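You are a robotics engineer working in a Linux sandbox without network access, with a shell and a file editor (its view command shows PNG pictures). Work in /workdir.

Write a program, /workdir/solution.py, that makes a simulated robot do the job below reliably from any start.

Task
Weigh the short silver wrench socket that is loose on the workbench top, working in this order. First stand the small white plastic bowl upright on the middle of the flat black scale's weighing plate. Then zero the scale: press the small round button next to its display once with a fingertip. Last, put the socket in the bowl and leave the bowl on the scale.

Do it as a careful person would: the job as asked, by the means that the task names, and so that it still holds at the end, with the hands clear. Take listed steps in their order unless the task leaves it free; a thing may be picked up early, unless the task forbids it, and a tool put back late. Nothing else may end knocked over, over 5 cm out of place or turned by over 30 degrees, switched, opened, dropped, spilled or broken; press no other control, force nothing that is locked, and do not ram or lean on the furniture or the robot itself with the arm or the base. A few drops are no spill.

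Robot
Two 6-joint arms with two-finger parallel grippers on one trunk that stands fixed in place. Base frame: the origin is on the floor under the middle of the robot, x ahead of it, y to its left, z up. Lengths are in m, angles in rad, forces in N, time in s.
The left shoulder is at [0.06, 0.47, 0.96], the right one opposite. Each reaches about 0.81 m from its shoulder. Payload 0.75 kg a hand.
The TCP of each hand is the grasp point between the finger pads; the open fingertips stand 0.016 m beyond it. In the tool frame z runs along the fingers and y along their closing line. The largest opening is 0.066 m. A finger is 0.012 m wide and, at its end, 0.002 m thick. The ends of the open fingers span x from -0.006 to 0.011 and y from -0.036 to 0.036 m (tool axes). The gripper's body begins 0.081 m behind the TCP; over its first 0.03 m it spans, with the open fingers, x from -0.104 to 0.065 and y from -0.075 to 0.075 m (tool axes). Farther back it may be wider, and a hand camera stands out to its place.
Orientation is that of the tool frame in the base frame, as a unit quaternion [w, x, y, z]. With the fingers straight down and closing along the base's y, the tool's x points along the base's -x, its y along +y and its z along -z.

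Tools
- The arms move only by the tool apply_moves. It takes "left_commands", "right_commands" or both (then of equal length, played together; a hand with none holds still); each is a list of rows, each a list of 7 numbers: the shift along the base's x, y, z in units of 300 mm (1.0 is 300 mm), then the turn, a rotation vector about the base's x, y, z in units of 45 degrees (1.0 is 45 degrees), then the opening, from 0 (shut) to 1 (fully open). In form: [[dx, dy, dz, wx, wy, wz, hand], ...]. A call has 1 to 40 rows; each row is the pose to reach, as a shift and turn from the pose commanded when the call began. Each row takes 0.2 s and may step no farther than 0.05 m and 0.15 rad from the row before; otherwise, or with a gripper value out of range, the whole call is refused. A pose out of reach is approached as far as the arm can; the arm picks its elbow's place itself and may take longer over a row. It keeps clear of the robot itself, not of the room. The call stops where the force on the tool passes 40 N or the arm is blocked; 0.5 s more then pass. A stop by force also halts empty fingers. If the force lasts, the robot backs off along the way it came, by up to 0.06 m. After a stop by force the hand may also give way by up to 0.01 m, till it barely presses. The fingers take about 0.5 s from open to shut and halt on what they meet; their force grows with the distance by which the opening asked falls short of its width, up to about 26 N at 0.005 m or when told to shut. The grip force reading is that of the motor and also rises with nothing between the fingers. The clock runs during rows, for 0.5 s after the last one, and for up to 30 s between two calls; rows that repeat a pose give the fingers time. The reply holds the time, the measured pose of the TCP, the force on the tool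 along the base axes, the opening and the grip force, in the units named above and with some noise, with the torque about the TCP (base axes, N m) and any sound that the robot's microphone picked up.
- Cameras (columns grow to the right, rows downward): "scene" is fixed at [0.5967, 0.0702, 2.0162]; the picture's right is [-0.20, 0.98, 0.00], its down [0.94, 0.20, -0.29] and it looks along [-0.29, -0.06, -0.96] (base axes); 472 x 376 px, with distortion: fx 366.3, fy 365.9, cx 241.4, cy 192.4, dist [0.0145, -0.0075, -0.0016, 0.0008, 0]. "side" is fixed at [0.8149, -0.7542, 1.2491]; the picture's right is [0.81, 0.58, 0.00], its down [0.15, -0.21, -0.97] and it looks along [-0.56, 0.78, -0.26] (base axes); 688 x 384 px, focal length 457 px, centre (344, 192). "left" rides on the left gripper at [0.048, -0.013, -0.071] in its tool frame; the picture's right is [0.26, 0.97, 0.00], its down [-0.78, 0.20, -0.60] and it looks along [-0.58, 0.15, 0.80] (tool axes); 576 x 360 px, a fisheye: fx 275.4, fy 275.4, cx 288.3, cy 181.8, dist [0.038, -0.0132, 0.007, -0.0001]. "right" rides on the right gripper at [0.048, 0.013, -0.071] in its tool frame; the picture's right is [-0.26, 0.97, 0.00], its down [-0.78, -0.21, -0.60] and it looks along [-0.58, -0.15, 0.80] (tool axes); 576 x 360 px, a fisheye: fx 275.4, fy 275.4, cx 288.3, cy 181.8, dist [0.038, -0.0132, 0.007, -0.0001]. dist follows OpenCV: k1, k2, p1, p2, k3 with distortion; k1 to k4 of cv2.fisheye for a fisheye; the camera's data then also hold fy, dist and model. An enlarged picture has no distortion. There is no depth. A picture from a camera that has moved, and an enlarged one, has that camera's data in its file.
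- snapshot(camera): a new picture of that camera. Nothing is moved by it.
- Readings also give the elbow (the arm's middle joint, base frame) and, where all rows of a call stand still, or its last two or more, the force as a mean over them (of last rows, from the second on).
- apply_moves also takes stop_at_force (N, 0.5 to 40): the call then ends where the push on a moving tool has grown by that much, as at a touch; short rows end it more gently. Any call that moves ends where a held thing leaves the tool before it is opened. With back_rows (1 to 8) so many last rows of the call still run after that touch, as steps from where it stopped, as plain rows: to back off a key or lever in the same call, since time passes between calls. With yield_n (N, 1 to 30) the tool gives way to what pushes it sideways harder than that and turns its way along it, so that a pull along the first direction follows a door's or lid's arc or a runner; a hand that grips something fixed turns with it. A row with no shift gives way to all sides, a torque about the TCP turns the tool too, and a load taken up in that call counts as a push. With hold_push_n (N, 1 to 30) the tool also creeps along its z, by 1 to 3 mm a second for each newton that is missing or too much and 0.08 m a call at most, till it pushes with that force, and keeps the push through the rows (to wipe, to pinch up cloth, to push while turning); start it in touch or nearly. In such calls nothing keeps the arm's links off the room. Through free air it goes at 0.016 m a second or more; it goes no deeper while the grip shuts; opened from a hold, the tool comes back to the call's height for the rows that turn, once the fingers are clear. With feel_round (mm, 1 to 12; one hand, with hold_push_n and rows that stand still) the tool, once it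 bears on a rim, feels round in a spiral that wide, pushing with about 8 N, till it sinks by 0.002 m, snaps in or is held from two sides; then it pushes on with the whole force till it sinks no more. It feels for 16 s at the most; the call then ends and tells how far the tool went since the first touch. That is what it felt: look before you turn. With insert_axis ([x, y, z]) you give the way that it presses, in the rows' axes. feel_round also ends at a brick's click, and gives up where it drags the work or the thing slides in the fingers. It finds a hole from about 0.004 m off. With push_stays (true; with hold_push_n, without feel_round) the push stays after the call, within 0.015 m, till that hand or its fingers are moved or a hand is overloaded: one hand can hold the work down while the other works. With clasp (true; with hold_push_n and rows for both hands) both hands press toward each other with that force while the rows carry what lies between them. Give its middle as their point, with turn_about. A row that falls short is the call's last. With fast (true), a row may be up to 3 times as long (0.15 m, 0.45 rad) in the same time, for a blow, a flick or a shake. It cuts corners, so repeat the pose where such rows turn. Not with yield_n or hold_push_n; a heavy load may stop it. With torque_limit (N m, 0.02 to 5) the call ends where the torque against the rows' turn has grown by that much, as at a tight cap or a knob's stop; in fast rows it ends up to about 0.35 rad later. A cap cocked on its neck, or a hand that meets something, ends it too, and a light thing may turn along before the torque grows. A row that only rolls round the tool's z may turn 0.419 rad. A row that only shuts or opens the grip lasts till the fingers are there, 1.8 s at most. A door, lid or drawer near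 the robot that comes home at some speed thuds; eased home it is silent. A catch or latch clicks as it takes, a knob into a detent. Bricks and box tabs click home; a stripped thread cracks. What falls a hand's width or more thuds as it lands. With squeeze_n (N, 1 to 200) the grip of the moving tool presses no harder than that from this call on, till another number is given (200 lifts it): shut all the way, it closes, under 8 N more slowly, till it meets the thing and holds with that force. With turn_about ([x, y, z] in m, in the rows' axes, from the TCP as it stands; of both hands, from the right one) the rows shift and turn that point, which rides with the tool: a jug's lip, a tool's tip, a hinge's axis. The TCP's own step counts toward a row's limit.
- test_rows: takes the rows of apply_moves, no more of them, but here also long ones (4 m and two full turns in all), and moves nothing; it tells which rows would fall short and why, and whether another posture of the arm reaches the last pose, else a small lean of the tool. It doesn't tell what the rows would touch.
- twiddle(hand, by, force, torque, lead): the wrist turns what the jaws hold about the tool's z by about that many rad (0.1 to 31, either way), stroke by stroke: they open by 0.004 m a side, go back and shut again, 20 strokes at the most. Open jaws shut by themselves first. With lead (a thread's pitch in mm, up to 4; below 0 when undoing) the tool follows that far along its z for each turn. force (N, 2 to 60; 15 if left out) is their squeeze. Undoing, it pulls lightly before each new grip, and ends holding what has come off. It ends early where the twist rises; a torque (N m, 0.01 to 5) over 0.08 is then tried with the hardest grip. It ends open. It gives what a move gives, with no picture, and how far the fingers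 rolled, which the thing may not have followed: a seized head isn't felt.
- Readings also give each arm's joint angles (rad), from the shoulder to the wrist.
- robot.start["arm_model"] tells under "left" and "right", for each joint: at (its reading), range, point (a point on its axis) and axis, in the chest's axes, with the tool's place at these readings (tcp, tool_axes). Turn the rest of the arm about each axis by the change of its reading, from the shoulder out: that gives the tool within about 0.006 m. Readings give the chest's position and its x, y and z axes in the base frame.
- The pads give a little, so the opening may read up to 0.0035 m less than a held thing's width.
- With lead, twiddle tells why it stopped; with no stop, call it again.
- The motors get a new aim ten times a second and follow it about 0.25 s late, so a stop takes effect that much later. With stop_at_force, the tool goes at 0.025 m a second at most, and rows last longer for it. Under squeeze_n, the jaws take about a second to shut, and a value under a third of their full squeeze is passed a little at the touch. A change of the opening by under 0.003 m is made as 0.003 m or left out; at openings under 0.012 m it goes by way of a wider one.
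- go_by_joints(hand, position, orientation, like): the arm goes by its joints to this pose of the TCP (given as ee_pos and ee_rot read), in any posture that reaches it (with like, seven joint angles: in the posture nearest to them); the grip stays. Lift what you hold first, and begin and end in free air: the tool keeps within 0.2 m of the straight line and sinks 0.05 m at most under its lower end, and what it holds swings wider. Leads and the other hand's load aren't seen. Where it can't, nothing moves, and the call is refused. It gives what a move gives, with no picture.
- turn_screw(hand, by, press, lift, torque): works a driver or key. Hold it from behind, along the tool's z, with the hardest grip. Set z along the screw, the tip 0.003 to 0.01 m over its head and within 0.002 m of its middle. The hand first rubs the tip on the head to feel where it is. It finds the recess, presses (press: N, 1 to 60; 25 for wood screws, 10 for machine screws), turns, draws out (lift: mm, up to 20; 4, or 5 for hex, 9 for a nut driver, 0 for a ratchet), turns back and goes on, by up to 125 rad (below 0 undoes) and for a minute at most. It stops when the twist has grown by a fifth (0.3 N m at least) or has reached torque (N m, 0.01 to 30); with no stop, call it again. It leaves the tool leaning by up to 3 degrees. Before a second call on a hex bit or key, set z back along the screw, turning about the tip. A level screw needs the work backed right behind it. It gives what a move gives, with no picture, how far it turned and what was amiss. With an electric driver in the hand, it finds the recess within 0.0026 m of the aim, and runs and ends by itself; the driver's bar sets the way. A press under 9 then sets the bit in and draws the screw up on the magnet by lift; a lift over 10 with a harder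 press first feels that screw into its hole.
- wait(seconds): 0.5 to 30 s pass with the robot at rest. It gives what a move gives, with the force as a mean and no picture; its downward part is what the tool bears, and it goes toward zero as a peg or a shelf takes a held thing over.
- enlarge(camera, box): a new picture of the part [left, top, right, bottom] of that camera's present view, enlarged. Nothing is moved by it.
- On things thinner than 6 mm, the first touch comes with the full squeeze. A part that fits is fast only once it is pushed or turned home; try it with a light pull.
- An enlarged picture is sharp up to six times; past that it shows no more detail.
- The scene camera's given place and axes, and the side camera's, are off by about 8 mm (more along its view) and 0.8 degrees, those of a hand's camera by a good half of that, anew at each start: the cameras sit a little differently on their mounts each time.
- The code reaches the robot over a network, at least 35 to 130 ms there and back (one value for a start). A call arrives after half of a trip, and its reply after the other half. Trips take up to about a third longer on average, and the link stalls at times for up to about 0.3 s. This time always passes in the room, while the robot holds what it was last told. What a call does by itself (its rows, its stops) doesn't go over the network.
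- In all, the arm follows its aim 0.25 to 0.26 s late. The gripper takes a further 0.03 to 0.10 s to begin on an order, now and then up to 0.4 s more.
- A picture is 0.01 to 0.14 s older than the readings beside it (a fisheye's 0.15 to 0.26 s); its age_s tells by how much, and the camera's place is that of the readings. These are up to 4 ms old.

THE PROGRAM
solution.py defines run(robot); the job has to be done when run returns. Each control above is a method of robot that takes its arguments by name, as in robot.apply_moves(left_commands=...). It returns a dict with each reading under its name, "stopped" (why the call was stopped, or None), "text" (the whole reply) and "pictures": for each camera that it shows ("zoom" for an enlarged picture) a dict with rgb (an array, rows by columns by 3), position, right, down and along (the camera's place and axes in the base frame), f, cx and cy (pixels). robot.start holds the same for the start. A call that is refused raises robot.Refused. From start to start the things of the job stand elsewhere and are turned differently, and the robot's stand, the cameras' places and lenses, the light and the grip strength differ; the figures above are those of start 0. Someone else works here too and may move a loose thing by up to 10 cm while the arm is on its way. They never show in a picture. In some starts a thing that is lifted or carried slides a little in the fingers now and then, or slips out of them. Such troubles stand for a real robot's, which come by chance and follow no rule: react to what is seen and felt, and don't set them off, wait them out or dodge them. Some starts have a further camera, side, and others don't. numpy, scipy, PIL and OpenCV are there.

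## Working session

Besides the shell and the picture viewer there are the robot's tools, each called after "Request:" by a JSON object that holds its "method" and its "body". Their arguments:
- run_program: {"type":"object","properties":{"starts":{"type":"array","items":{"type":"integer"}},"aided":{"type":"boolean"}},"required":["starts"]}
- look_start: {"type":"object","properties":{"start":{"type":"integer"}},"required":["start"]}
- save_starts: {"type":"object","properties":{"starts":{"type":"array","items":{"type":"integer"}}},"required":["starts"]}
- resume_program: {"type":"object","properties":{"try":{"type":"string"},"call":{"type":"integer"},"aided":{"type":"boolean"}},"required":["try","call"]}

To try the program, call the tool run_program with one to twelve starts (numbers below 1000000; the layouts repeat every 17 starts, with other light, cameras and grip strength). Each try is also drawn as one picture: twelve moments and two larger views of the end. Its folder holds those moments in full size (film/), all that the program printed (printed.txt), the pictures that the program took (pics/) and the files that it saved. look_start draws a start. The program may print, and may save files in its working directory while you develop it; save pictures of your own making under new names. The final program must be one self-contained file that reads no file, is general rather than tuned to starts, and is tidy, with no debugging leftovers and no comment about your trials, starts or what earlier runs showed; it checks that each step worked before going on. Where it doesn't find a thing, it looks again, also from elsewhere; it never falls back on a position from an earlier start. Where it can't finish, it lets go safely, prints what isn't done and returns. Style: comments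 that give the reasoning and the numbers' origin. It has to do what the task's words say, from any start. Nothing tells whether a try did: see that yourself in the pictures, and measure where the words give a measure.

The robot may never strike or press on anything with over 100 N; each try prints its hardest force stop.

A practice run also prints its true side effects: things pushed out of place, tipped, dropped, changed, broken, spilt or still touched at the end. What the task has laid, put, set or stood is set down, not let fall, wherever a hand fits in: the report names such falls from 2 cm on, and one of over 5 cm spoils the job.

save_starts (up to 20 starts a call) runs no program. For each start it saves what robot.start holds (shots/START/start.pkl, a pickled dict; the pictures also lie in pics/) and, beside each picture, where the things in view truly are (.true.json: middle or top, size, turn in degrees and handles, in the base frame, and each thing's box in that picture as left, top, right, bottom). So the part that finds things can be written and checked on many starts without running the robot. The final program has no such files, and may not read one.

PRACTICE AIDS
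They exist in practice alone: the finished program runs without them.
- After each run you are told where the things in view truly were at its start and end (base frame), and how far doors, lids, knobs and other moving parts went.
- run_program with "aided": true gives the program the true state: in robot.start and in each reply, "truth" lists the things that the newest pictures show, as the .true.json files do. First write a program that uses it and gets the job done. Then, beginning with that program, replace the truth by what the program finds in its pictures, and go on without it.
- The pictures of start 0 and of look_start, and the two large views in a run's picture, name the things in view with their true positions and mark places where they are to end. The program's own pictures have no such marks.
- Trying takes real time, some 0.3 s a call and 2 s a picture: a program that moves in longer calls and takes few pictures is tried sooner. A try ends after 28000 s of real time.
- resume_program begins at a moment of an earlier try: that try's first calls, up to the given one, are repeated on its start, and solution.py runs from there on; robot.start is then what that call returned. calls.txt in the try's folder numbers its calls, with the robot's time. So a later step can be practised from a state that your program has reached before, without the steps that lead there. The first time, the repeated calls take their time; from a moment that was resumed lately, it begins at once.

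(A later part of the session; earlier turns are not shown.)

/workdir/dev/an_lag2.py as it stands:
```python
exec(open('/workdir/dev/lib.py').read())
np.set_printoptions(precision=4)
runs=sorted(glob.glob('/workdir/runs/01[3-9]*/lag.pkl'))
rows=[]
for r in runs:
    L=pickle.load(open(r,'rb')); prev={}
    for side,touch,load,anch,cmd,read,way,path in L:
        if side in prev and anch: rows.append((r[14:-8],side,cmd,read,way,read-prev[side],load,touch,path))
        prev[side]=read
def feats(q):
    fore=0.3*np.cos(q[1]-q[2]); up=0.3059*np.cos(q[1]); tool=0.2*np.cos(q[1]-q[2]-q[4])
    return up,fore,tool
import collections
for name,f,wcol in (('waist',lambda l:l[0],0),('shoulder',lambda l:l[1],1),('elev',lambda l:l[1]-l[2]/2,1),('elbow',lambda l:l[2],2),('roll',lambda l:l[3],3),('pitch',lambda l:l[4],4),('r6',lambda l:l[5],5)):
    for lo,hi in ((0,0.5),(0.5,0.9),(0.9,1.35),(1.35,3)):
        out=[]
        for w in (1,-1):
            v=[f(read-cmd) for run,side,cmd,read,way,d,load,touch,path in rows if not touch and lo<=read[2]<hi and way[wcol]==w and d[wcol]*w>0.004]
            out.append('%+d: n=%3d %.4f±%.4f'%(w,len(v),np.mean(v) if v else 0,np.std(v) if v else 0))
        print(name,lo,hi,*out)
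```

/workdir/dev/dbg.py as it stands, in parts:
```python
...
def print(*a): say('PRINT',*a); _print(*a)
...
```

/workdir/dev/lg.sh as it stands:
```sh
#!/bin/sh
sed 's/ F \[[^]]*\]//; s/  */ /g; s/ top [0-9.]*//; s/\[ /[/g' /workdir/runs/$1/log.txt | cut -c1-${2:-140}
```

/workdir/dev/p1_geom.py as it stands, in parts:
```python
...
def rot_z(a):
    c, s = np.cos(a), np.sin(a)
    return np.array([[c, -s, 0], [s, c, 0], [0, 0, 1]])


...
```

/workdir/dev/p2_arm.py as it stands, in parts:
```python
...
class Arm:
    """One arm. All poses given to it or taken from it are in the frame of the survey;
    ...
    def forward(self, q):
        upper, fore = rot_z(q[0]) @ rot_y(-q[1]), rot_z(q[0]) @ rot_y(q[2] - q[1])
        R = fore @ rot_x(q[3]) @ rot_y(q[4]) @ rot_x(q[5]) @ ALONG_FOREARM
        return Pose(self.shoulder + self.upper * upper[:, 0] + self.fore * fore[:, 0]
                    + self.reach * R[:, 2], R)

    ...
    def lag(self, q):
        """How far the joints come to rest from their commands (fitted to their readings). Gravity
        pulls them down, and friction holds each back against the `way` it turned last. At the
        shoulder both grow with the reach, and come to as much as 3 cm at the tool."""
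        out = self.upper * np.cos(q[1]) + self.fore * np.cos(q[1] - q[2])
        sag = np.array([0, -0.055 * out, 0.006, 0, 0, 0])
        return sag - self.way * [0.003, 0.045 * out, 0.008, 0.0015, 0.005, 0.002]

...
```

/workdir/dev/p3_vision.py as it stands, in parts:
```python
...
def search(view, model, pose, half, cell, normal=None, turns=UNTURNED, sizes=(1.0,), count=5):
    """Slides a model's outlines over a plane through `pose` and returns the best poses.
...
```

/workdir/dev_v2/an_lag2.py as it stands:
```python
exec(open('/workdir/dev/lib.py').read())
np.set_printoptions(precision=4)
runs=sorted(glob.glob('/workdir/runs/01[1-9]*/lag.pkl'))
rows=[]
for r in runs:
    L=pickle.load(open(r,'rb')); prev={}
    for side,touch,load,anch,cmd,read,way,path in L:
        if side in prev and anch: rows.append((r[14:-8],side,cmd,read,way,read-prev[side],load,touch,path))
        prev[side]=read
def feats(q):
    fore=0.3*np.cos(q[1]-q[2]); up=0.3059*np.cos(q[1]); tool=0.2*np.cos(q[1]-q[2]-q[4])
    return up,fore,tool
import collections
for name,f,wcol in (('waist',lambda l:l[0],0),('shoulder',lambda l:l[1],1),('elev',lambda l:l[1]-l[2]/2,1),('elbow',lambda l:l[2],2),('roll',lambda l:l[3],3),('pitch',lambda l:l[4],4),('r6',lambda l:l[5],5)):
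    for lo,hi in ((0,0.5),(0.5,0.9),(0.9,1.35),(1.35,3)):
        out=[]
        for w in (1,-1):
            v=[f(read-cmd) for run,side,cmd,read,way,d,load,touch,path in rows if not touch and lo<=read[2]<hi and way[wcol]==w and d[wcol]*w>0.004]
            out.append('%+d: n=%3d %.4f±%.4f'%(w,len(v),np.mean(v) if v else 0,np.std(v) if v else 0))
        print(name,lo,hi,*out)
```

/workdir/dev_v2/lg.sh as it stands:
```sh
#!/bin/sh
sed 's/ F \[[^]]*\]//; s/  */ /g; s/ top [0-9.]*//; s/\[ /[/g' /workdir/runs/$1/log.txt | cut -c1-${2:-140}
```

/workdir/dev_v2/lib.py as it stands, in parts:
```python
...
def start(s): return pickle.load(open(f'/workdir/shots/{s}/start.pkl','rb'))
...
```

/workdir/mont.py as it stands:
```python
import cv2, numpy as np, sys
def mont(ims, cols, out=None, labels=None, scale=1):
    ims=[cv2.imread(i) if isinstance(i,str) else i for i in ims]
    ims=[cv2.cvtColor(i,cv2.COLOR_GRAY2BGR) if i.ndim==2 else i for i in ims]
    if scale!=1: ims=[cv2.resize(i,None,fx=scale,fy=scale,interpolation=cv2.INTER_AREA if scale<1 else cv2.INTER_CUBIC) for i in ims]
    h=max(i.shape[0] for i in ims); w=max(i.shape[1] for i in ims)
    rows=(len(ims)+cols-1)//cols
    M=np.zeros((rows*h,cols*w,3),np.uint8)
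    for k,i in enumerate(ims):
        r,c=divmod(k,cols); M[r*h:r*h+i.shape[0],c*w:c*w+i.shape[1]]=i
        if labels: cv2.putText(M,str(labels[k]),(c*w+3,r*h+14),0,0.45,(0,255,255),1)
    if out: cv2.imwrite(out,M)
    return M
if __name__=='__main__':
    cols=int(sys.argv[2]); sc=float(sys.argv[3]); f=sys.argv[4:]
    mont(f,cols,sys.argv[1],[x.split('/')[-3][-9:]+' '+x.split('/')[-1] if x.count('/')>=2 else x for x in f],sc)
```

```bash
cd /workdir/dev; for r in /workdir/runs/015_start*; do python - $r <<'EOF'
import re,sys
L=[re.sub(r' +',' ',l.strip()) for l in open(sys.argv[1]+'/log.txt')]
M=[l for l in L if 'move#' in l or 'PRINT' in l or 'grip' in l]
for i,l in enumerate(M):
    m=re.search(r'err \[([^\]]*)\]',l)
    if m and abs(float(m[1].split()[2]))>5 and 'w 0.0000' not in l: print(sys.argv[1][-7:],re.sub(r' F \[.*?\]','',l)[:100],'<=',re.sub(r' err.*','',M[i-1])[:70])
EOF
done; ./lg.sh 015_start26 140 | awk '$1==55.5' | grep -v scale | head -20
```

```text
start18 5.9 move#3 r to [ 260. -470. 1160.] lean 0 bend 1.48 err [-2.3 -1.2 6.5] w 0.0661 <= 1.5 move#1 l to [ 260. 470. 1160.] lean 0 bend 1.48
start18 37.4 move#28 l to [ 465.6 83.6 1095.6] lean 25 bend 0.73 err [0.9 0.2 7.5] w 0.0119 <= 34.8 grip 0.012 0.0119
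start18 45.8 move#30 l to [ 265.9 451.6 1163. ] lean 4 bend 1.48 err [ 0.7 -2.3 6.8] w 0.0661 <= 37.4 move#28 l to [ 465.6 83.6 1095.6] lean 25 bend 0.73
start18 59.0 move#39 r to [ 411.2 36.3 1032.8] lean 26 bend 0.44 err [-0.2 -0.1 -7. ] w 0.0551 <= 53.0 move#35 r to [ 422.1 -5.7 1049.3] lean 19 bend 0.39
start18 76.1 move#53 r to [436. -65. 989.3] lean 40 bend 1.48 err [ 1.2 2.4 16.4] w 0.0017 <= 74.2 move#52 r to [ 436. -65. 1004.3] lean 40 bend 1.45
start20 6.8 move#3 r to [ 260. -469.9 1160. ] lean 0 bend 1.48 err [ 0.5 -1.3 7. ] w 0.0660 <= 2.5 move#1 l to [ 260. 470.1 1160. ] lean 0 bend 1.48
start20 64.7 move#44 l to [ 483.3 -14.8 1101.5] lean 40 bend 0.49 err [-0.1 -0.3 9.1] w 0.0120 <= 61.9 grip 0.012 0.012
start20 70.0 move#45 l to [ 251.9 442.4 1158.6] lean 2 bend 1.48 err [-0.9 -1.8 9.9] w 0.0655 <= 64.7 move#44 l to [ 483.3 -14.8 1101.5] lean 40 bend 0.49
start20 97.0 move#68 r to [ 567.5 -145.9 1016. ] lean 31 bend 0.59 err [-2.7 -0.8 -6.3] w 0.0018 <= 93.7 move#63 r to [ 560.6 -151.5 1033.9] lean 30 bend 0.59
start22 4.5 move#1 l to [ 259.9 469.9 1160.2] lean 0 bend 1.48 err [-0.2 1.9 10.6] w 0.0660 <= 157.5 PRINT Done: the socket is in the bowl, on the scale that was zer
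start22 9.2 move#3 r to [ 259.9 -470.1 1160.2] lean 0 bend 1.48 err [-2.5 -2.5 7. ] w 0.0660 <= 4.5 move#1 l to [ 259.9 469.9 1160.2] lean 0 bend 1.48
start22 52.3 move#36 l to [ 440.4 13.4 1073.9] lean 31 bend 0.49 err [-1.8 -2.3 8.7] w 0.0120 <= 49.6 grip 0.012 0.012
start22 57.6 move#37 l to [ 251.1 472.2 1151.6] lean 3 bend 1.48 err [-0.5 -4. 10.5] w 0.0660 <= 52.3 move#36 l to [ 440.4 13.4 1073.9] lean 31 bend 0.49
start23 3.3 move#1 l to [ 260.1 470.1 1160.2] lean 0 bend 1.48 err [-1.6 -0.1 6.5] w 0.0661 <= 134.6 PRINT Done: the socket is in the bowl, on the scale that was zer
start23 30.4 move#27 l to [ 461. 282. 1085.4] lean 16 bend 1.18 err [ 2.5 -1.4 5.6] w 0.0119 <= 27.8 grip 0.012 0.0119
start23 33.8 move#28 l to [ 276.7 461.3 1153.3] lean 2 bend 1.48 err [ 2.4 -1.5 6.2] w 0.0661 <= 30.4 move#27 l to [ 461. 282. 1085.4] lean 16 bend 1.18
start23 62.3 move#53 l to [ 432.9 56. 1044.8] lean 17 bend 0.56 err [-1.3 1.8 12.7] w 0.0304 <= 60.0 grip 0.03 0.0304
start23 116.3 move#90 l to [ 498.3 91.2 1040.7] lean 12 bend 0.59 err [-1. 1.5 -5.9] w 0.0255 <= 111.3 move#87 l to [ 489.3 -129.8 950.7] lean 45 bend 0.51
start23 123.0 move#96 l to [518.5 72.6 967.7] lean 12 bend 0.60 err [-1. 1.5 -6.5] w 0.0255 <= 116.3 move#90 l to [ 498.3 91.2 1040.7] lean 12 bend 0.59
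start25 4.4 move#1 l to [ 260. 469.9 1160.1] lean 0 bend 1.48 err [-1.6 3.3 9.5] w 0.0660 <= 163.6 PRINT Done: the socket is in the bowl, on the scale that was zer
start25 9.5 move#3 r to [ 260. -470.1 1160.1] lean 0 bend 1.48 err [ 0.1 -3.2 8.2] w 0.0660 <= 4.4 move#1 l to [ 260. 469.9 1160.1] lean 0 bend 1.48
start25 40.2 move#27 r to [ 433.4 7.1 1075. ] lean 34 bend 0.59 err [-1.2 -1.6 33.1] w 0.0120 <= 37.5 grip 0.012 0.012
start25 45.9 move#28 r to [ 258.8 -473.5 1143. ] lean 2 bend 1.48 err [-0.9 -3. 30.9] w 0.0658 <= 40.2 move#27 r to [ 433.4 7.1 1075. ] lean 34 bend 0.59
start25 63.2 move#38 r to [ 483.2 -3.5 1019.1] lean 37 bend 0.45 err [-1. 0.7 -7.9] w 0.0547 <= 57.1 move#34 r to [ 465.3 -16.4 1033. ] lean 25 bend 0.40
start25 67.0 move#41 r to [506.4 1.9 987. ] lean 37 bend 0.47 err [-1.5 -1. -7.5] w 0.0547 <= 63.2 move#38 r to [ 483.2 -3.5 1019.1] lean 37 bend 0.45
start25 71.8 move#44 r to [ 500.2 -6.5 1019.5] lean 36 bend 0.43 err [0.4 0.2 5.7] w 0.0019 <= 69.8 grip 0.0 0.002
start25 151.1 move#99 r to [535.6 -61.2 959.5] lean 20 bend 0.33 err [-0.5 -0.3 -6.2] w 0.0254 <= 144.2 move#93 r to [ 511.7 -81.8 1029. ] lean 18 bend 0.23
start26 50.6 move#40 l to [ 444.3 160.7 1098. ] lean 16 bend 0.85 err [ 1.3 -3.3 7.4] w 0.0119 <= 48.0 grip 0.012 0.0119
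start26 54.6 move#41 l to [ 279.3 450.4 1176.6] lean 2 bend 1.48 err [ 3.3 -4.8 8.2] w 0.0656 <= 50.6 move#40 l to [ 444.3 160.7 1098. ] lean 16 bend 0.85
 55.5 locate#44 bowl scene NONE seen 1.00 match 0.74 -guess [2.3 -2.7 -1.1] tilt 0.1 -true [18. -14.2 6.7] 14
 55.5 locate#44 bowl-pr scene NONE seen 1.00 match 0.69 -guess [2.5 -2.6 -8.4] tilt 17.4 -true [18.2 -14.1 -0.6] 14
 55.5 locate#45 bowl scene NONE seen 0.77 match 0.49 -guess [2.1 -2.6 -2.2] tilt 1.2 -true [229.1 -582.8 5.6] 14
 55.5 locate#45 bowl-pr scene NONE seen 0.76 match 0.54 -guess [9.1 -1.5 0.1] tilt 17.4 -true [236.1 -581.8 7.9] 14
 55.5 locate#46 bowl scene OK seen 0.39 match 0.80 -guess [5.8 -0. -1.3] tilt 1.3 -true [307.5 -411.3 6.5] 14
 55.5 find bowl [786. -198. 993.8]
 55.5 off centre False [278.9 -267.6]
 55.5 PRINT Trouble: no hand can carry the bowl to the plate.
 55.5 locate#48 bowl scene OK seen 0.39 match 0.77 -guess [1.5 -0.9 -4.2] tilt 1.2 -true [308.5 -411.9 3.6] 14
 55.5 find bowl [785.6 -198.1 993.8]
 55.5 off centre False [278.6 -267.7]
 55.5 PRINT Trouble: no hand can carry the bowl to the plate.
 55.5 locate#50 bowl scene NONE seen 0.39 match 0.74 -guess [2.7 -1.8 -5.7] tilt 1.2 -true [309.3 -412.9 2.2] 14
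 55.5 locate#50 bowl-pr scene NONE seen 0.33 match 0.67 -guess [1.5 -0.3 0.5] tilt 17.2 -true [308.1 -411.4 8.4] 14
 55.5 locate#52 bowl scene OK seen 1.00 match 0.75 -guess [2.1 -2.9 -0.6] tilt 0.1 -true [17.9 -14.4 7.3] 14
 55.5 find bowl [496.8 198.5 993.8]
 55.5 off centre False [-10.3 128.9]
 55.5 plan carry the bowl to the plate [0.2373, 'left'] 0.2s
```

```bash
cd /workdir/runs; python ../mont.py ../m.png 3 0.9 015_start26/fit_044_bowl.jpg 015_start26/fit_044_bowlpr.jpg 015_start26/fit_046_bowl.jpg; cd ../dev; ./lg.sh 015_start18 140 | awk '$1>=63 && $1<=80'; ./lg.sh 015_start23 140 | awk '($1>=54 && $1<=68) || ($1>=100 && $1<=128)' | grep -v "locate.*scene"
```

```text
 64.0 TRUE plastic bowl [475. 48. 952.] by [-3. -6. 3.] tilt 14 yaw 94.0
 64.0 grip 0.0 0.0017
 66.2 TRUE plastic bowl [470. 41. 981.] by [-5. -7. 29.] tilt 14 yaw 94.0
 66.2 move#44 r to [411.2 46.7 1030.3] lean 26 bend 0.59 err [-0.6 -0.2 -0.6] w 0.0017
 67.3 locate#46 bowl hand OK seen 0.50 match 1.00 -guess [-1.3 -7.6 2.4] tilt 14.4 -true [0.8 11.3 6.4] 14
 70.8 TRUE plastic bowl [498. -69. 976.] by [28. -110. -6.] tilt 5 yaw 85.0
 70.8 move#47 r to [436.1 -65. 1020.8] lean 41 bend 1.41 err [0.9 -0.9 -1.8] w 0.0017
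 71.9 locate#49 bowl hand OK seen 0.49 match 1.00 -guess [0. 0. -0.1] tilt 0.3 -true [-1.1 -0.5 8.7] 5
 71.9 locate#50 scale scene OK seen 0.72 match 0.82 -guess [-0.5 0.1 -2.5] tilt 0.4 -true [7.9 -8.8 -2.2] 0
 71.9 moved? scale False
 71.9 locate#51 bowl scene OK seen 0.71 match 1.00 -guess [9.8 -2.4 7.5] tilt 0.6 -true [8.7 -2.9 16.3] 5
 74.2 TRUE plastic bowl [491. -63. 960.] by [-7. 7. -15.] tilt 5 yaw 85.0
 74.2 move#52 r to [436. -65. 1004.3] lean 40 bend 1.45 err [0.5 -0.2 2.6] w 0.0017
 76.1 TRUE plastic bowl [493. -60. 961.] by [2. 3. 1.] tilt 8 yaw 86.0
 76.1 move#53 r to [436. -65. 989.3] lean 40 bend 1.48 err [1.2 2.4 16.4] w 0.0017
 77.3 TRUE plastic bowl [491. -60. 957.] by [-2. 0. -4.] tilt 2 yaw 87.0
 77.3 grip 0.03 0.0299
 79.7 TRUE plastic bowl [483. -61. 956.] by [-8. -1. -1.] tilt 0 yaw 92.0
 79.7 move#55 r to [417.6 -98.7 1037.1] lean 41 bend 1.55 err [-0.1 -0.5 0.4] w 0.0299
 54.8 locate#47 bowl hand OK seen 0.52 match 0.98 -guess [0.3 0.1 -0.8] tilt 0.5 -true [20. -8.5 -4.4] 0
 54.8 moved? scale False
 56.9 TRUE plastic bowl [489. 88. 968.] by [1. -1. -17.] tilt 0 yaw 83.0
 56.9 move#50 l to [450.9 61.3 1001.7] lean 16 bend 0.70 err [-0.9 -0.9 -0.7] w 0.0035
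 58.8 TRUE plastic bowl [488. 89. 956.] by [-1. 1. -12.] tilt 0 yaw 83.0
 58.8 move#51 l to [450.9 61.3 986.7] lean 16 bend 0.76 err [-1.6 -0.4 2.3] w 0.0035
 60.0 grip 0.03 0.0304
 62.3 move#53 l to [432.9 56. 1044.8] lean 17 bend 0.56 err [-1.3 1.8 12.7] w 0.0304
 67.2 move#54 l to [285.7 468.4 1152.4] lean 3 bend 1.48 err [1.3 -1.8 -0.5] w 0.0655
 67.2 find bowl [508. 81.5 990. ]
 67.2 find scale [490.8 82. 914. ]
 67.2 off centre True [-0.8 -0.5]
 67.2 plan reach the button [0.2721, 'left'] 0.1s
101.1 move#78 l to [475.5 -111.5 990.6] lean 45 bend 0.62 err [0.7 -0.6 -0.1] w 0.0658
102.2 locate#80 socket hand OK seen 1.00 match 1.00 -guess [-6.8 1.7 12.6] tilt 3.0 -true [15.5 -6.8 2.6] 0
102.2 moved? socket None
102.2 adjust l [33.1 -1.6 -19.8] [2.3 2.8 -2.5]
102.2 plan reach the socket [1.2401] 0.0s
104.2 move#82 l to [483.7 -123. 951.5] lean 45 bend 0.61 err [0.2 0.1 -1.4] w 0.0658
105.2 locate#84 socket hand OK seen 1.00 match 0.95 -guess [1.6 0.3 -0.6] tilt 3.0 -true [23.9 -8.2 -10.6] 0
105.2 adjust l [31.4 -1.9 -19.2] [2.3 2.8 -2.5]
108.2 move#85 l to [492. -134.5 922.4] lean 45 bend 0.51 err [0.7 -0.6 -0.9] w 0.0499
108.2 settle [0.7 -0.6 -0.9]
109.3 grip 0.0 0.0255
111.3 TRUE socket [470. -128. 951.] by [-3. 5. 31.] tilt 2 yaw 70.0
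111.3 move#87 l to [489.3 -129.8 950.7] lean 45 bend 0.51 err [0.4 -0.6 1.1] w 0.0255
112.3 locate#89 socket hand OK seen 0.90 match 0.84 -guess [2.4 -2.3 0.2] tilt 1.1 -true [25.7 -9.3 -10. ] 2
112.3 plan reach into the bowl [0.002] 0.4s
116.3 TRUE socket [469. 100. 1037.] by [-1. 228. 85.] tilt 34 yaw 78.0
116.3 move#90 l to [498.3 91.2 1040.7] lean 12 bend 0.59 err [-1. 1.5 -5.9] w 0.0255
117.3 locate#92 bowl hand OK seen 0.71 match 0.96 -guess [6.9 -0.5 -11.5] tilt 2.0 -true [27. -7.9 -15.5] 0
117.3 moved? bowl None
117.3 adjust l [22.6 -1.6 -8.3] [2.4 0.8 -2.5]
118.7 locate#95 socket hand OK seen 0.88 match 0.57 -guess [-1. 0.4 1. ] tilt 32.0 -true [25.9 -13.3 -7.2] 34
118.7 plan reach into the bowl [0.0018] 0.3s
123.0 TRUE socket [498. 82. 953.] by [29. -19. -85.] tilt 35 yaw 77.0
123.0 move#96 l to [518.5 72.6 967.7] lean 12 bend 0.60 err [-1. 1.5 -6.5] w 0.0255
125.2 TRUE socket [500. 80. 941.] by [2. -2. -12.] tilt 34 yaw 78.0
125.2 move#97 l to [518.5 72.6 949.7] lean 12 bend 0.66 err [1. 0.3 -0.6] w 0.0255
126.4 TRUE socket [491. 87. 936.] by [-9. 7. -5.] tilt 0 yaw 82.0
126.4 grip 0.0315 0.0313
```

View /workdir/m.png

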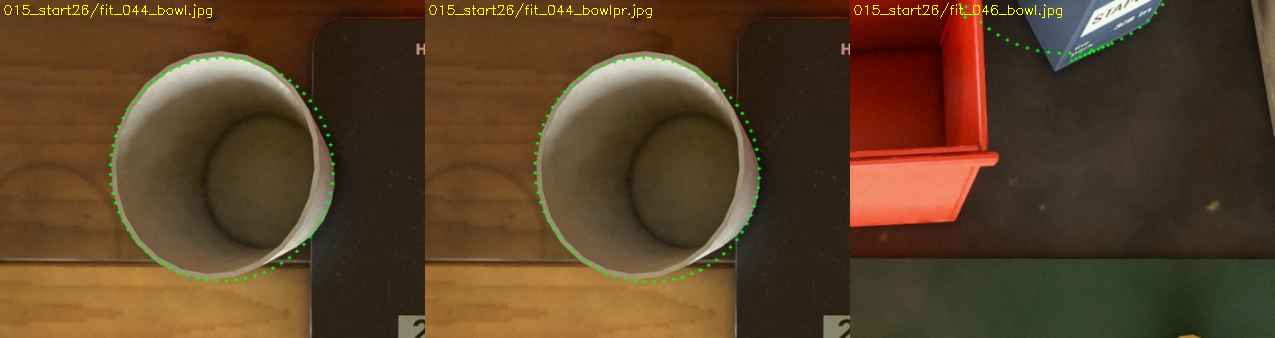

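```bash
cd /workdir/dev; cat > an_lag6.py <<'EOF'
exec(open('/workdir/dev/an_lag2.py').read().split('import collections')[0])
class Rb: start=start(0)
A=Arm(Rb,'left'); np.set_printoptions(precision=3)
out=[]
for run,side,cmd,read,way,d,load,touch,path in rows:
    if touch or read[2]>1.4 or d[1]*way[1]<0.03: continue
    A.way=way
    pred=A.forward(cmd+A.lag(read)); act=A.forward(read)
    e=rot_z(read[0]).T@(act.p-pred.p)*1e3
    last=path[-1][2]-path[max(0,len(path)-4)][2]
    out.append((run[:3]=='015',way[1],way[2],path[-1][2]-path[0][2],d[2],read[2],*e,len(path),abs(path[-1]-path[-2])[1]))
O=np.array(out,float)
for new in (0,1):
  for w1 in (-1,1):
    for w2 in (-1,1):
        for lo,hi in ((0,0.03),(0.03,0.1),(0.1,9)):
            m=(O[:,0]==new)&(O[:,1]==w1)&(O[:,2]==w2)&(abs(O[:,3])>=lo)&(abs(O[:,3])<hi)&(O[:,5]<0.9)
            if m.sum()>1: print('new' if new else 'old','sh',w1,'el',w2,'planned',lo,hi,'n',m.sum(),'z %.1f ± %.1f'%(O[m,8].mean(),O[m,8].std()),'agree %.2f'%np.mean(O[m,4]*w2>0))
m=(O[:,1]==-1)&(O[:,5]<0.9)
print('z vs last shoulder step',np.corrcoef(O[m,8],O[m,10])[0,1])
for lo,hi in ((0,.004),(.004,.008),(.008,.015),(.015,.03),(.03,1)):
    k=m&(O[:,10]>=lo)&(O[:,10]<hi); print(lo,hi,k.sum(),'%.1f ± %.1f'%(O[k,8].mean(),O[k,8].std()))
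EOF
python an_lag6.py
```

```text
old sh -1 el -1 planned 0 0.03 n 11 z -0.2 ± 1.8 agree 0.82
old sh -1 el -1 planned 0.03 0.1 n 9 z -1.7 ± 1.0 agree 1.00
old sh -1 el -1 planned 0.1 9 n 49 z -0.7 ± 1.7 agree 1.00
old sh -1 el 1 planned 0 0.03 n 3 z -2.4 ± 2.5 agree 1.00
old sh -1 el 1 planned 0.03 0.1 n 11 z -1.0 ± 0.9 agree 1.00
old sh -1 el 1 planned 0.1 9 n 6 z -0.5 ± 1.3 agree 0.00
old sh 1 el -1 planned 0 0.03 n 16 z 0.9 ± 1.6 agree 0.44
old sh 1 el -1 planned 0.03 0.1 n 2 z 1.6 ± 0.0 agree 1.00
old sh 1 el -1 planned 0.1 9 n 3 z 3.2 ± 2.4 agree 1.00
old sh 1 el 1 planned 0.1 9 n 6 z 1.1 ± 0.8 agree 1.00
new sh -1 el -1 planned 0 0.03 n 9 z 1.3 ± 1.3 agree 0.89
new sh -1 el -1 planned 0.03 0.1 n 5 z -0.7 ± 0.4 agree 1.00
new sh -1 el -1 planned 0.1 9 n 23 z -0.5 ± 1.0 agree 1.00
new sh -1 el 1 planned 0 0.03 n 4 z -5.3 ± 2.5 agree 1.00
new sh -1 el 1 planned 0.03 0.1 n 6 z -4.2 ± 2.9 agree 1.00
new sh -1 el 1 planned 0.1 9 n 2 z 0.4 ± 0.1 agree 0.00
new sh 1 el -1 planned 0 0.03 n 7 z 1.9 ± 2.1 agree 0.86
new sh 1 el -1 planned 0.03 0.1 n 3 z 0.4 ± 1.4 agree 1.00
new sh 1 el -1 planned 0.1 9 n 2 z 1.0 ± 0.0 agree 1.00
new sh 1 el 1 planned 0 0.03 n 4 z -2.1 ± 1.4 agree 1.00
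new sh 1 el 1 planned 0.03 0.1 n 2 z 0.8 ± 0.5 agree 1.00
z vs last shoulder step 0.11053279571192613
0 0.004 15 -1.5 ± 2.6
0.004 0.008 20 -1.3 ± 3.2
0.008 0.015 33 -1.0 ± 1.4
0.015 0.03 38 -0.5 ± 1.6
0.03 1 32 -0.7 ± 1.4
```

```bash
cd /workdir/dev; ls; cat build.sh; wc -l p*.py; cat p1_geom.py p2_arm.py
```

```text
an2.py
an3.py
an4.py
an5.py
an_lag.py
an_lag2.py
an_lag3.py
an_lag4.py
an_lag5.py
an_lag6.py
base0.py
build.sh
cam0.py
dbg.py
e1.py
e2.py
e3.py
e4.py
e5.py
e6.py
e7.py
errs.py
f_bowl.py
f_sock.py
fault.py
lg.sh
lib.py
p1_geom.py
p2_arm.py
p3_vision.py
p4_things.py
p5_room.py
p6_job.py
sm.sh
sock.py
t2.py
t3.py
t4.py
t_chg.py
t_drop.py
t_drop2.py
t_fing.py
t_fing2.py
t_hand.py
t_scene.py
t_sock.py
t_zoom.py
view.py
#!/bin/sh
cd /workdir/dev; cat p1_geom.py p2_arm.py p3_vision.py p4_things.py p5_room.py p6_job.py "$@" > ../solution.py; python -m pyflakes ../solution.py 2>/dev/null | head; python -c "import ast;ast.parse(open('../solution.py').read())"
  113 p1_geom.py
  178 p2_arm.py
  247 p3_vision.py
  186 p4_things.py
  258 p5_room.py
  424 p6_job.py
 1406 total
"""Weighs the socket: bowl onto the plate, scale zeroed, socket into the bowl.

The scene camera finds the things by fitting their outlines to its picture. Neither it nor the
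arms are true to better than a centimetre, so a hand looks at each thing with its own camera before
it touches it. Between the steps the arms are parked, and a fresh look decides what comes next.
Lengths are in metres and angles in radians.
"""
import contextlib
import itertools
import re

import cv2
import numpy as np
from scipy import ndimage
from scipy.spatial import ConvexHull
from scipy.spatial.transform import Rotation

# ----------------------------------------------------------------------------- geometry

UP = np.array([0.0, 0.0, 1.0])
DOWN = np.diag([-1.0, 1.0, -1.0])   # fingers straight down, closing along the base's y


def unit(v):
    v = np.asarray(v, float)
    return v / np.maximum(np.linalg.norm(v, axis=-1, keepdims=True), 1e-12)


def degrees(first, last, step):
    """A range given in degrees, with both ends."""
    return np.radians(np.arange(first, last + step / 2, step))


def rot(vector):
    return Rotation.from_rotvec(vector).as_matrix()


def rot_vector(matrix):
    return Rotation.from_matrix(matrix).as_rotvec()


def rot_x(a):
    c, s = np.cos(a), np.sin(a)
    return np.array([[1, 0, 0], [0, c, -s], [0, s, c]])


def rot_y(a):
    c, s = np.cos(a), np.sin(a)
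    return np.array([[c, 0, s], [0, 1, 0], [-s, 0, c]])


def rot_z(a):
    c, s = np.cos(a), np.sin(a)
    return np.array([[c, -s, 0], [s, c, 0], [0, 0, 1]])


def align(a, b):
    """The shortest turn that takes direction a to direction b."""
    axis = np.cross(unit(a), unit(b))
    return rot(unit(axis) * np.arctan2(np.linalg.norm(axis), unit(a) @ unit(b)))


def angle(a, b):
    return float(np.arccos(np.clip(unit(a) @ unit(b), -1, 1)))


def bearing(v):
    return float(np.arctan2(v[1], v[0]))


def flat(v):
    return float(np.hypot(v[0], v[1]))


def leaning(heading, lean, roll=0.0):
    """Fingers pointing down and, by `lean`, toward `heading`; then rolled about themselves."""
    return rot_z(heading) @ rot_y(-lean) @ DOWN @ rot_z(roll)


class Pose:
    """A place p and axes R (columns)."""

    def __init__(self, p, R=None):
        self.p = np.array(p, float)
        self.R = np.eye(3) if R is None else np.array(R, float)

    def __matmul__(self, other):
        return Pose(self.at(other.p), self.R @ other.R)

    def at(self, points):
        return np.asarray(points, float) @ self.R.T + self.p

    def local(self, points):
        return (np.asarray(points, float) - self.p) @ self.R

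    def inverse(self):
        return Pose(-self.p @ self.R, self.R.T)

    def shifted(self, by):
        return Pose(self.p + by, self.R)

    def distance(self, other):
        """In metres, a radian counting as 0.3 m: about the ratio of a row's two limits."""
        return max(np.linalg.norm(other.p - self.p), 0.3 * np.linalg.norm(rot_vector(other.R @ self.R.T)))

    def toward(self, other, share):
        turn = rot(share * rot_vector(other.R @ self.R.T))
        return Pose(self.p + share * (other.p - self.p), turn @ self.R)


class Trouble(Exception):
    """A step that cannot be done or did not work."""


# ----------------------------------------------------------------------------- the arms

FULL_OPENING = 0.066
EASY_SPAN = 0.58    # shoulder to wrist; the straight arm's is 0.606
ALONG_FOREARM = np.array([[0.0, 0, 1], [0, 1, 0], [-1, 0, 0]])  # tool axes with a straight wrist


class Arm:
    """One arm. All poses given to it or taken from it are in the frame of the survey;
    `shift` and `skew` hold how the hand truly lies against what its motors read."""

    def __init__(self, robot, side):
        self.robot, self.side = robot, side
        model = robot.start["arm_model"][side]
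        joints = np.array(model["point"])
        self.shoulder = joints[1] + robot.start["chest position"]
        self.upper = np.linalg.norm(joints[3] - joints[1])
        self.fore = np.linalg.norm(joints[5] - joints[3])
        self.reach = np.linalg.norm(np.array(model["tcp"]) - joints[5])
        self.shift, self.skew = np.zeros(3), np.eye(3)
        self.take(robot.start)
        self.restart(self.read, False)
        self.opening = self.width

    def restart(self, command, anchored):
        """`command` is the pose that the next rows count from, `aim` where the joints are meant to be."""
        self.command, self.anchored = command, anchored
        self.aim, self.way = self.inverse(self.bent(self.read, 0.2)), np.zeros(6)

    def take(self, reply):
        w, x, y, z = reply[self.side + "_ee_rot"]
        self.read = Pose(reply[self.side + "_ee_pos"], Rotation.from_quat([x, y, z, w]).as_matrix())
        self.width = reply[self.side + "_width"]
        self.angles = [float(a) for a in reply[self.side + "_joint angles"]]

    @property
    def pose(self):
        return self.to_true(self.read)

    def to_true(self, read):
        return Pose(read.p + self.shift, self.skew @ read.R)

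    def to_read(self, pose):
        return Pose(pose.p - self.shift, self.skew.T @ pose.R)

    def inverse(self, read):
        """Waist, upper arm's elevation, elbow's bend and the three wrist angles (elbow up)."""
        wrist = read.p - self.reach * read.R[:, 2] - self.shoulder
        span = np.linalg.norm(wrist)
        waist = bearing(wrist)
        at_shoulder, at_wrist = (
            np.arccos(np.clip((a * a + span * span - b * b) / (2 * a * span), -1, 1))
            for a, b in ((self.upper, self.fore), (self.fore, self.upper)))
        rise, bend = np.arctan2(wrist[2], flat(wrist)) + at_shoulder, at_shoulder + at_wrist
        m = (rot_z(waist) @ rot_y(bend - rise)).T @ read.R @ ALONG_FOREARM.T
        return np.array([waist, rise, bend, np.arctan2(m[1, 0], -m[2, 0]),
                         np.arccos(np.clip(m[0, 0], -1, 1)), np.arctan2(m[0, 1], m[0, 2])])

    def forward(self, q):
        upper, fore = rot_z(q[0]) @ rot_y(-q[1]), rot_z(q[0]) @ rot_y(q[2] - q[1])
        R = fore @ rot_x(q[3]) @ rot_y(q[4]) @ rot_x(q[5]) @ ALONG_FOREARM
        return Pose(self.shoulder + self.upper * upper[:, 0] + self.fore * fore[:, 0]
                    + self.reach * R[:, 2], R)

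    def bent(self, read, bend):
        """Drawn toward the shoulder until the elbow is bent by at least so much."""
        wrist = read.p - self.reach * read.R[:, 2] - self.shoulder
        span = (self.upper + self.fore) * np.cos(bend / 2)
        return read.shifted(-unit(wrist) * max(0.0, np.linalg.norm(wrist) - span))

    def joints(self, pose):
        return self.inverse(self.bent(self.to_read(pose), 0.2))

    def wrist(self, pose):
        """The wrist's centre, from the shoulder."""
        read = self.to_read(pose)
        return read.p - self.reach * read.R[:, 2] - self.shoulder

    def reaches(self, pose, bend=0.35):
        """Within the joints' ranges with some room, and the elbow bent by at least so much."""
        q = self.inverse(self.to_read(pose))
        return bool(bend <= q[2] < 2.4 and abs(q[3]) < 1.6 and 0.25 < q[4] < 2.1
                    and abs(q[5]) < 2.8)

    def strain(self, pose):
        """A cost for planning: the last centimetres of reach and a twisted wrist are avoided."""
        q = self.joints(pose)
        return (20 * max(0.0, np.linalg.norm(self.wrist(pose)) - EASY_SPAN)
                + 0.3 * abs(q[3]) + 0.1 * abs(q[5]))

    def above(self, pose, height):
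        """That much higher, and drawn back as far as the reach asks."""
        wrist = self.wrist(pose)
        span = max(np.linalg.norm(wrist), EASY_SPAN)
        out = min(flat(wrist), np.sqrt(max(span ** 2 - (wrist[2] + height) ** 2, 0.01)))
        return pose.shifted(unit(wrist * [1, 1, 0]) * (out - flat(wrist)) + height * UP)

    def lag(self, q):
        """How far the joints come to rest from their commands (fitted to their readings). Gravity
        pulls them down, and friction holds each back against the `way` it turned last. At the
        shoulder both grow with the reach, and come to as much as 3 cm at the tool."""
        out = self.upper * np.cos(q[1]) + self.fore * np.cos(q[1] - q[2])
        sag = np.array([0, -0.055 * out, 0.006, 0, 0, 0])
        return sag - self.way * [0.003, 0.045 * out, 0.008, 0.0015, 0.005, 0.002]

    def follow(self, path):
        """Runs through joint values, a row each, sent ahead by the lag. The first row only takes
        up the friction; otherwise the elbow would start before the shoulder, and the tool dip."""
        ways, turned = [], self.aim
        for q in path:
            moves = np.abs(q - turned) > 0.002
            ways.append(np.where(moves, np.sign(q - turned), ways[-1] if ways else self.way))
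            turned = np.where(moves, q, turned)
        goals = []
        for q, self.way in zip([self.aim, *path], [ways[0], *ways]):
            goals.append(self.bent(self.forward(q - self.lag(q)), 0.1))
        self.aim = path[-1]
        self.send(goals)

    def send(self, goals):
        """Sends commanded poses as rows, in as many rows and calls as the limits need."""
        poses, last = [], self.command
        for goal in goals:
            parts = int(last.distance(goal) / 0.042) + 1
            poses += [last.toward(goal, (k + 1) / parts) for k in range(parts)]
            last = goal
        grip = float(np.clip(self.opening / FULL_OPENING, 0, 1))
        while poses:
            rows = []
            for pose in poses[:40]:
                turn = rot_vector(pose.R @ self.command.R.T)
                if np.linalg.norm(turn) > 2.4:
                    break
                rows.append([*((pose.p - self.command.p) / 0.3).tolist(),
                             *(turn / (np.pi / 4)).tolist(), grip])
            reply = self.robot.apply_moves(**{self.side + "_commands": rows})
            self.take(reply)
            if reply["stopped"]:
                self.restart(self.read, False)
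                raise Trouble(f"the {self.side} arm was stopped: {reply['stopped']}")
            short = re.search(r"out of reach.*?row (\d+)", reply["text"])    # such a row is a call's last
            done = int(short.group(1)) if short else len(rows)
            self.command, poses = poses[done - 1], poses[done:]
            self.anchored &= not short

    def anchor(self, pose):
        """Rows count from the commanded pose, which no reading tells; a goal given outright does."""
        goal = self.to_read(pose)
        x, y, z, w = Rotation.from_matrix(goal.R).as_quat().tolist()
        reply = self.robot.go_by_joints(hand=self.side, position=goal.p.tolist(),
                                        orientation=[w, x, y, z], like=self.angles)
        self.take(reply)
        self.restart(self.read if reply["stopped"] else goal, not reply["stopped"])

    def glide(self, poses, step):
        """Through poses by about `step` metres a row, starting and ending gently. Near full stretch
        the elbow turns far for little way, so a radian of it counts as a quarter of a metre."""
        joints = np.array([self.aim, *map(self.joints, poses)])
        gone = np.cumsum([0] + [max(self.forward(a).distance(self.forward(b)), 0.25 * abs(b - a)[2], 1e-9)
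                                for a, b in zip(joints, joints[1:])])
        t = np.linspace(0, 1, int(1.3 * gone[-1] / step) + 3)[1:]
        marks = gone[-1] * (t - 0.3 * np.sin(2 * np.pi * t) / (2 * np.pi))
        self.follow(np.column_stack([np.interp(marks, gone, q) for q in joints.T]))

    def move(self, goal, step=0.012):
        """A short way; over some centimetres the joints' own path is straight to a millimetre."""
        self.glide([goal], step)

    def settle(self, goal, within):
        """Aims beyond a pose by what the friction has left of the way to it."""
        miss = goal.p - self.pose.p
        if np.linalg.norm(miss) > within:
            self.move(goal.shifted(0.7 * miss))

    def grip(self, opening):
        self.opening = opening
        self.send([self.command] * 2)
```

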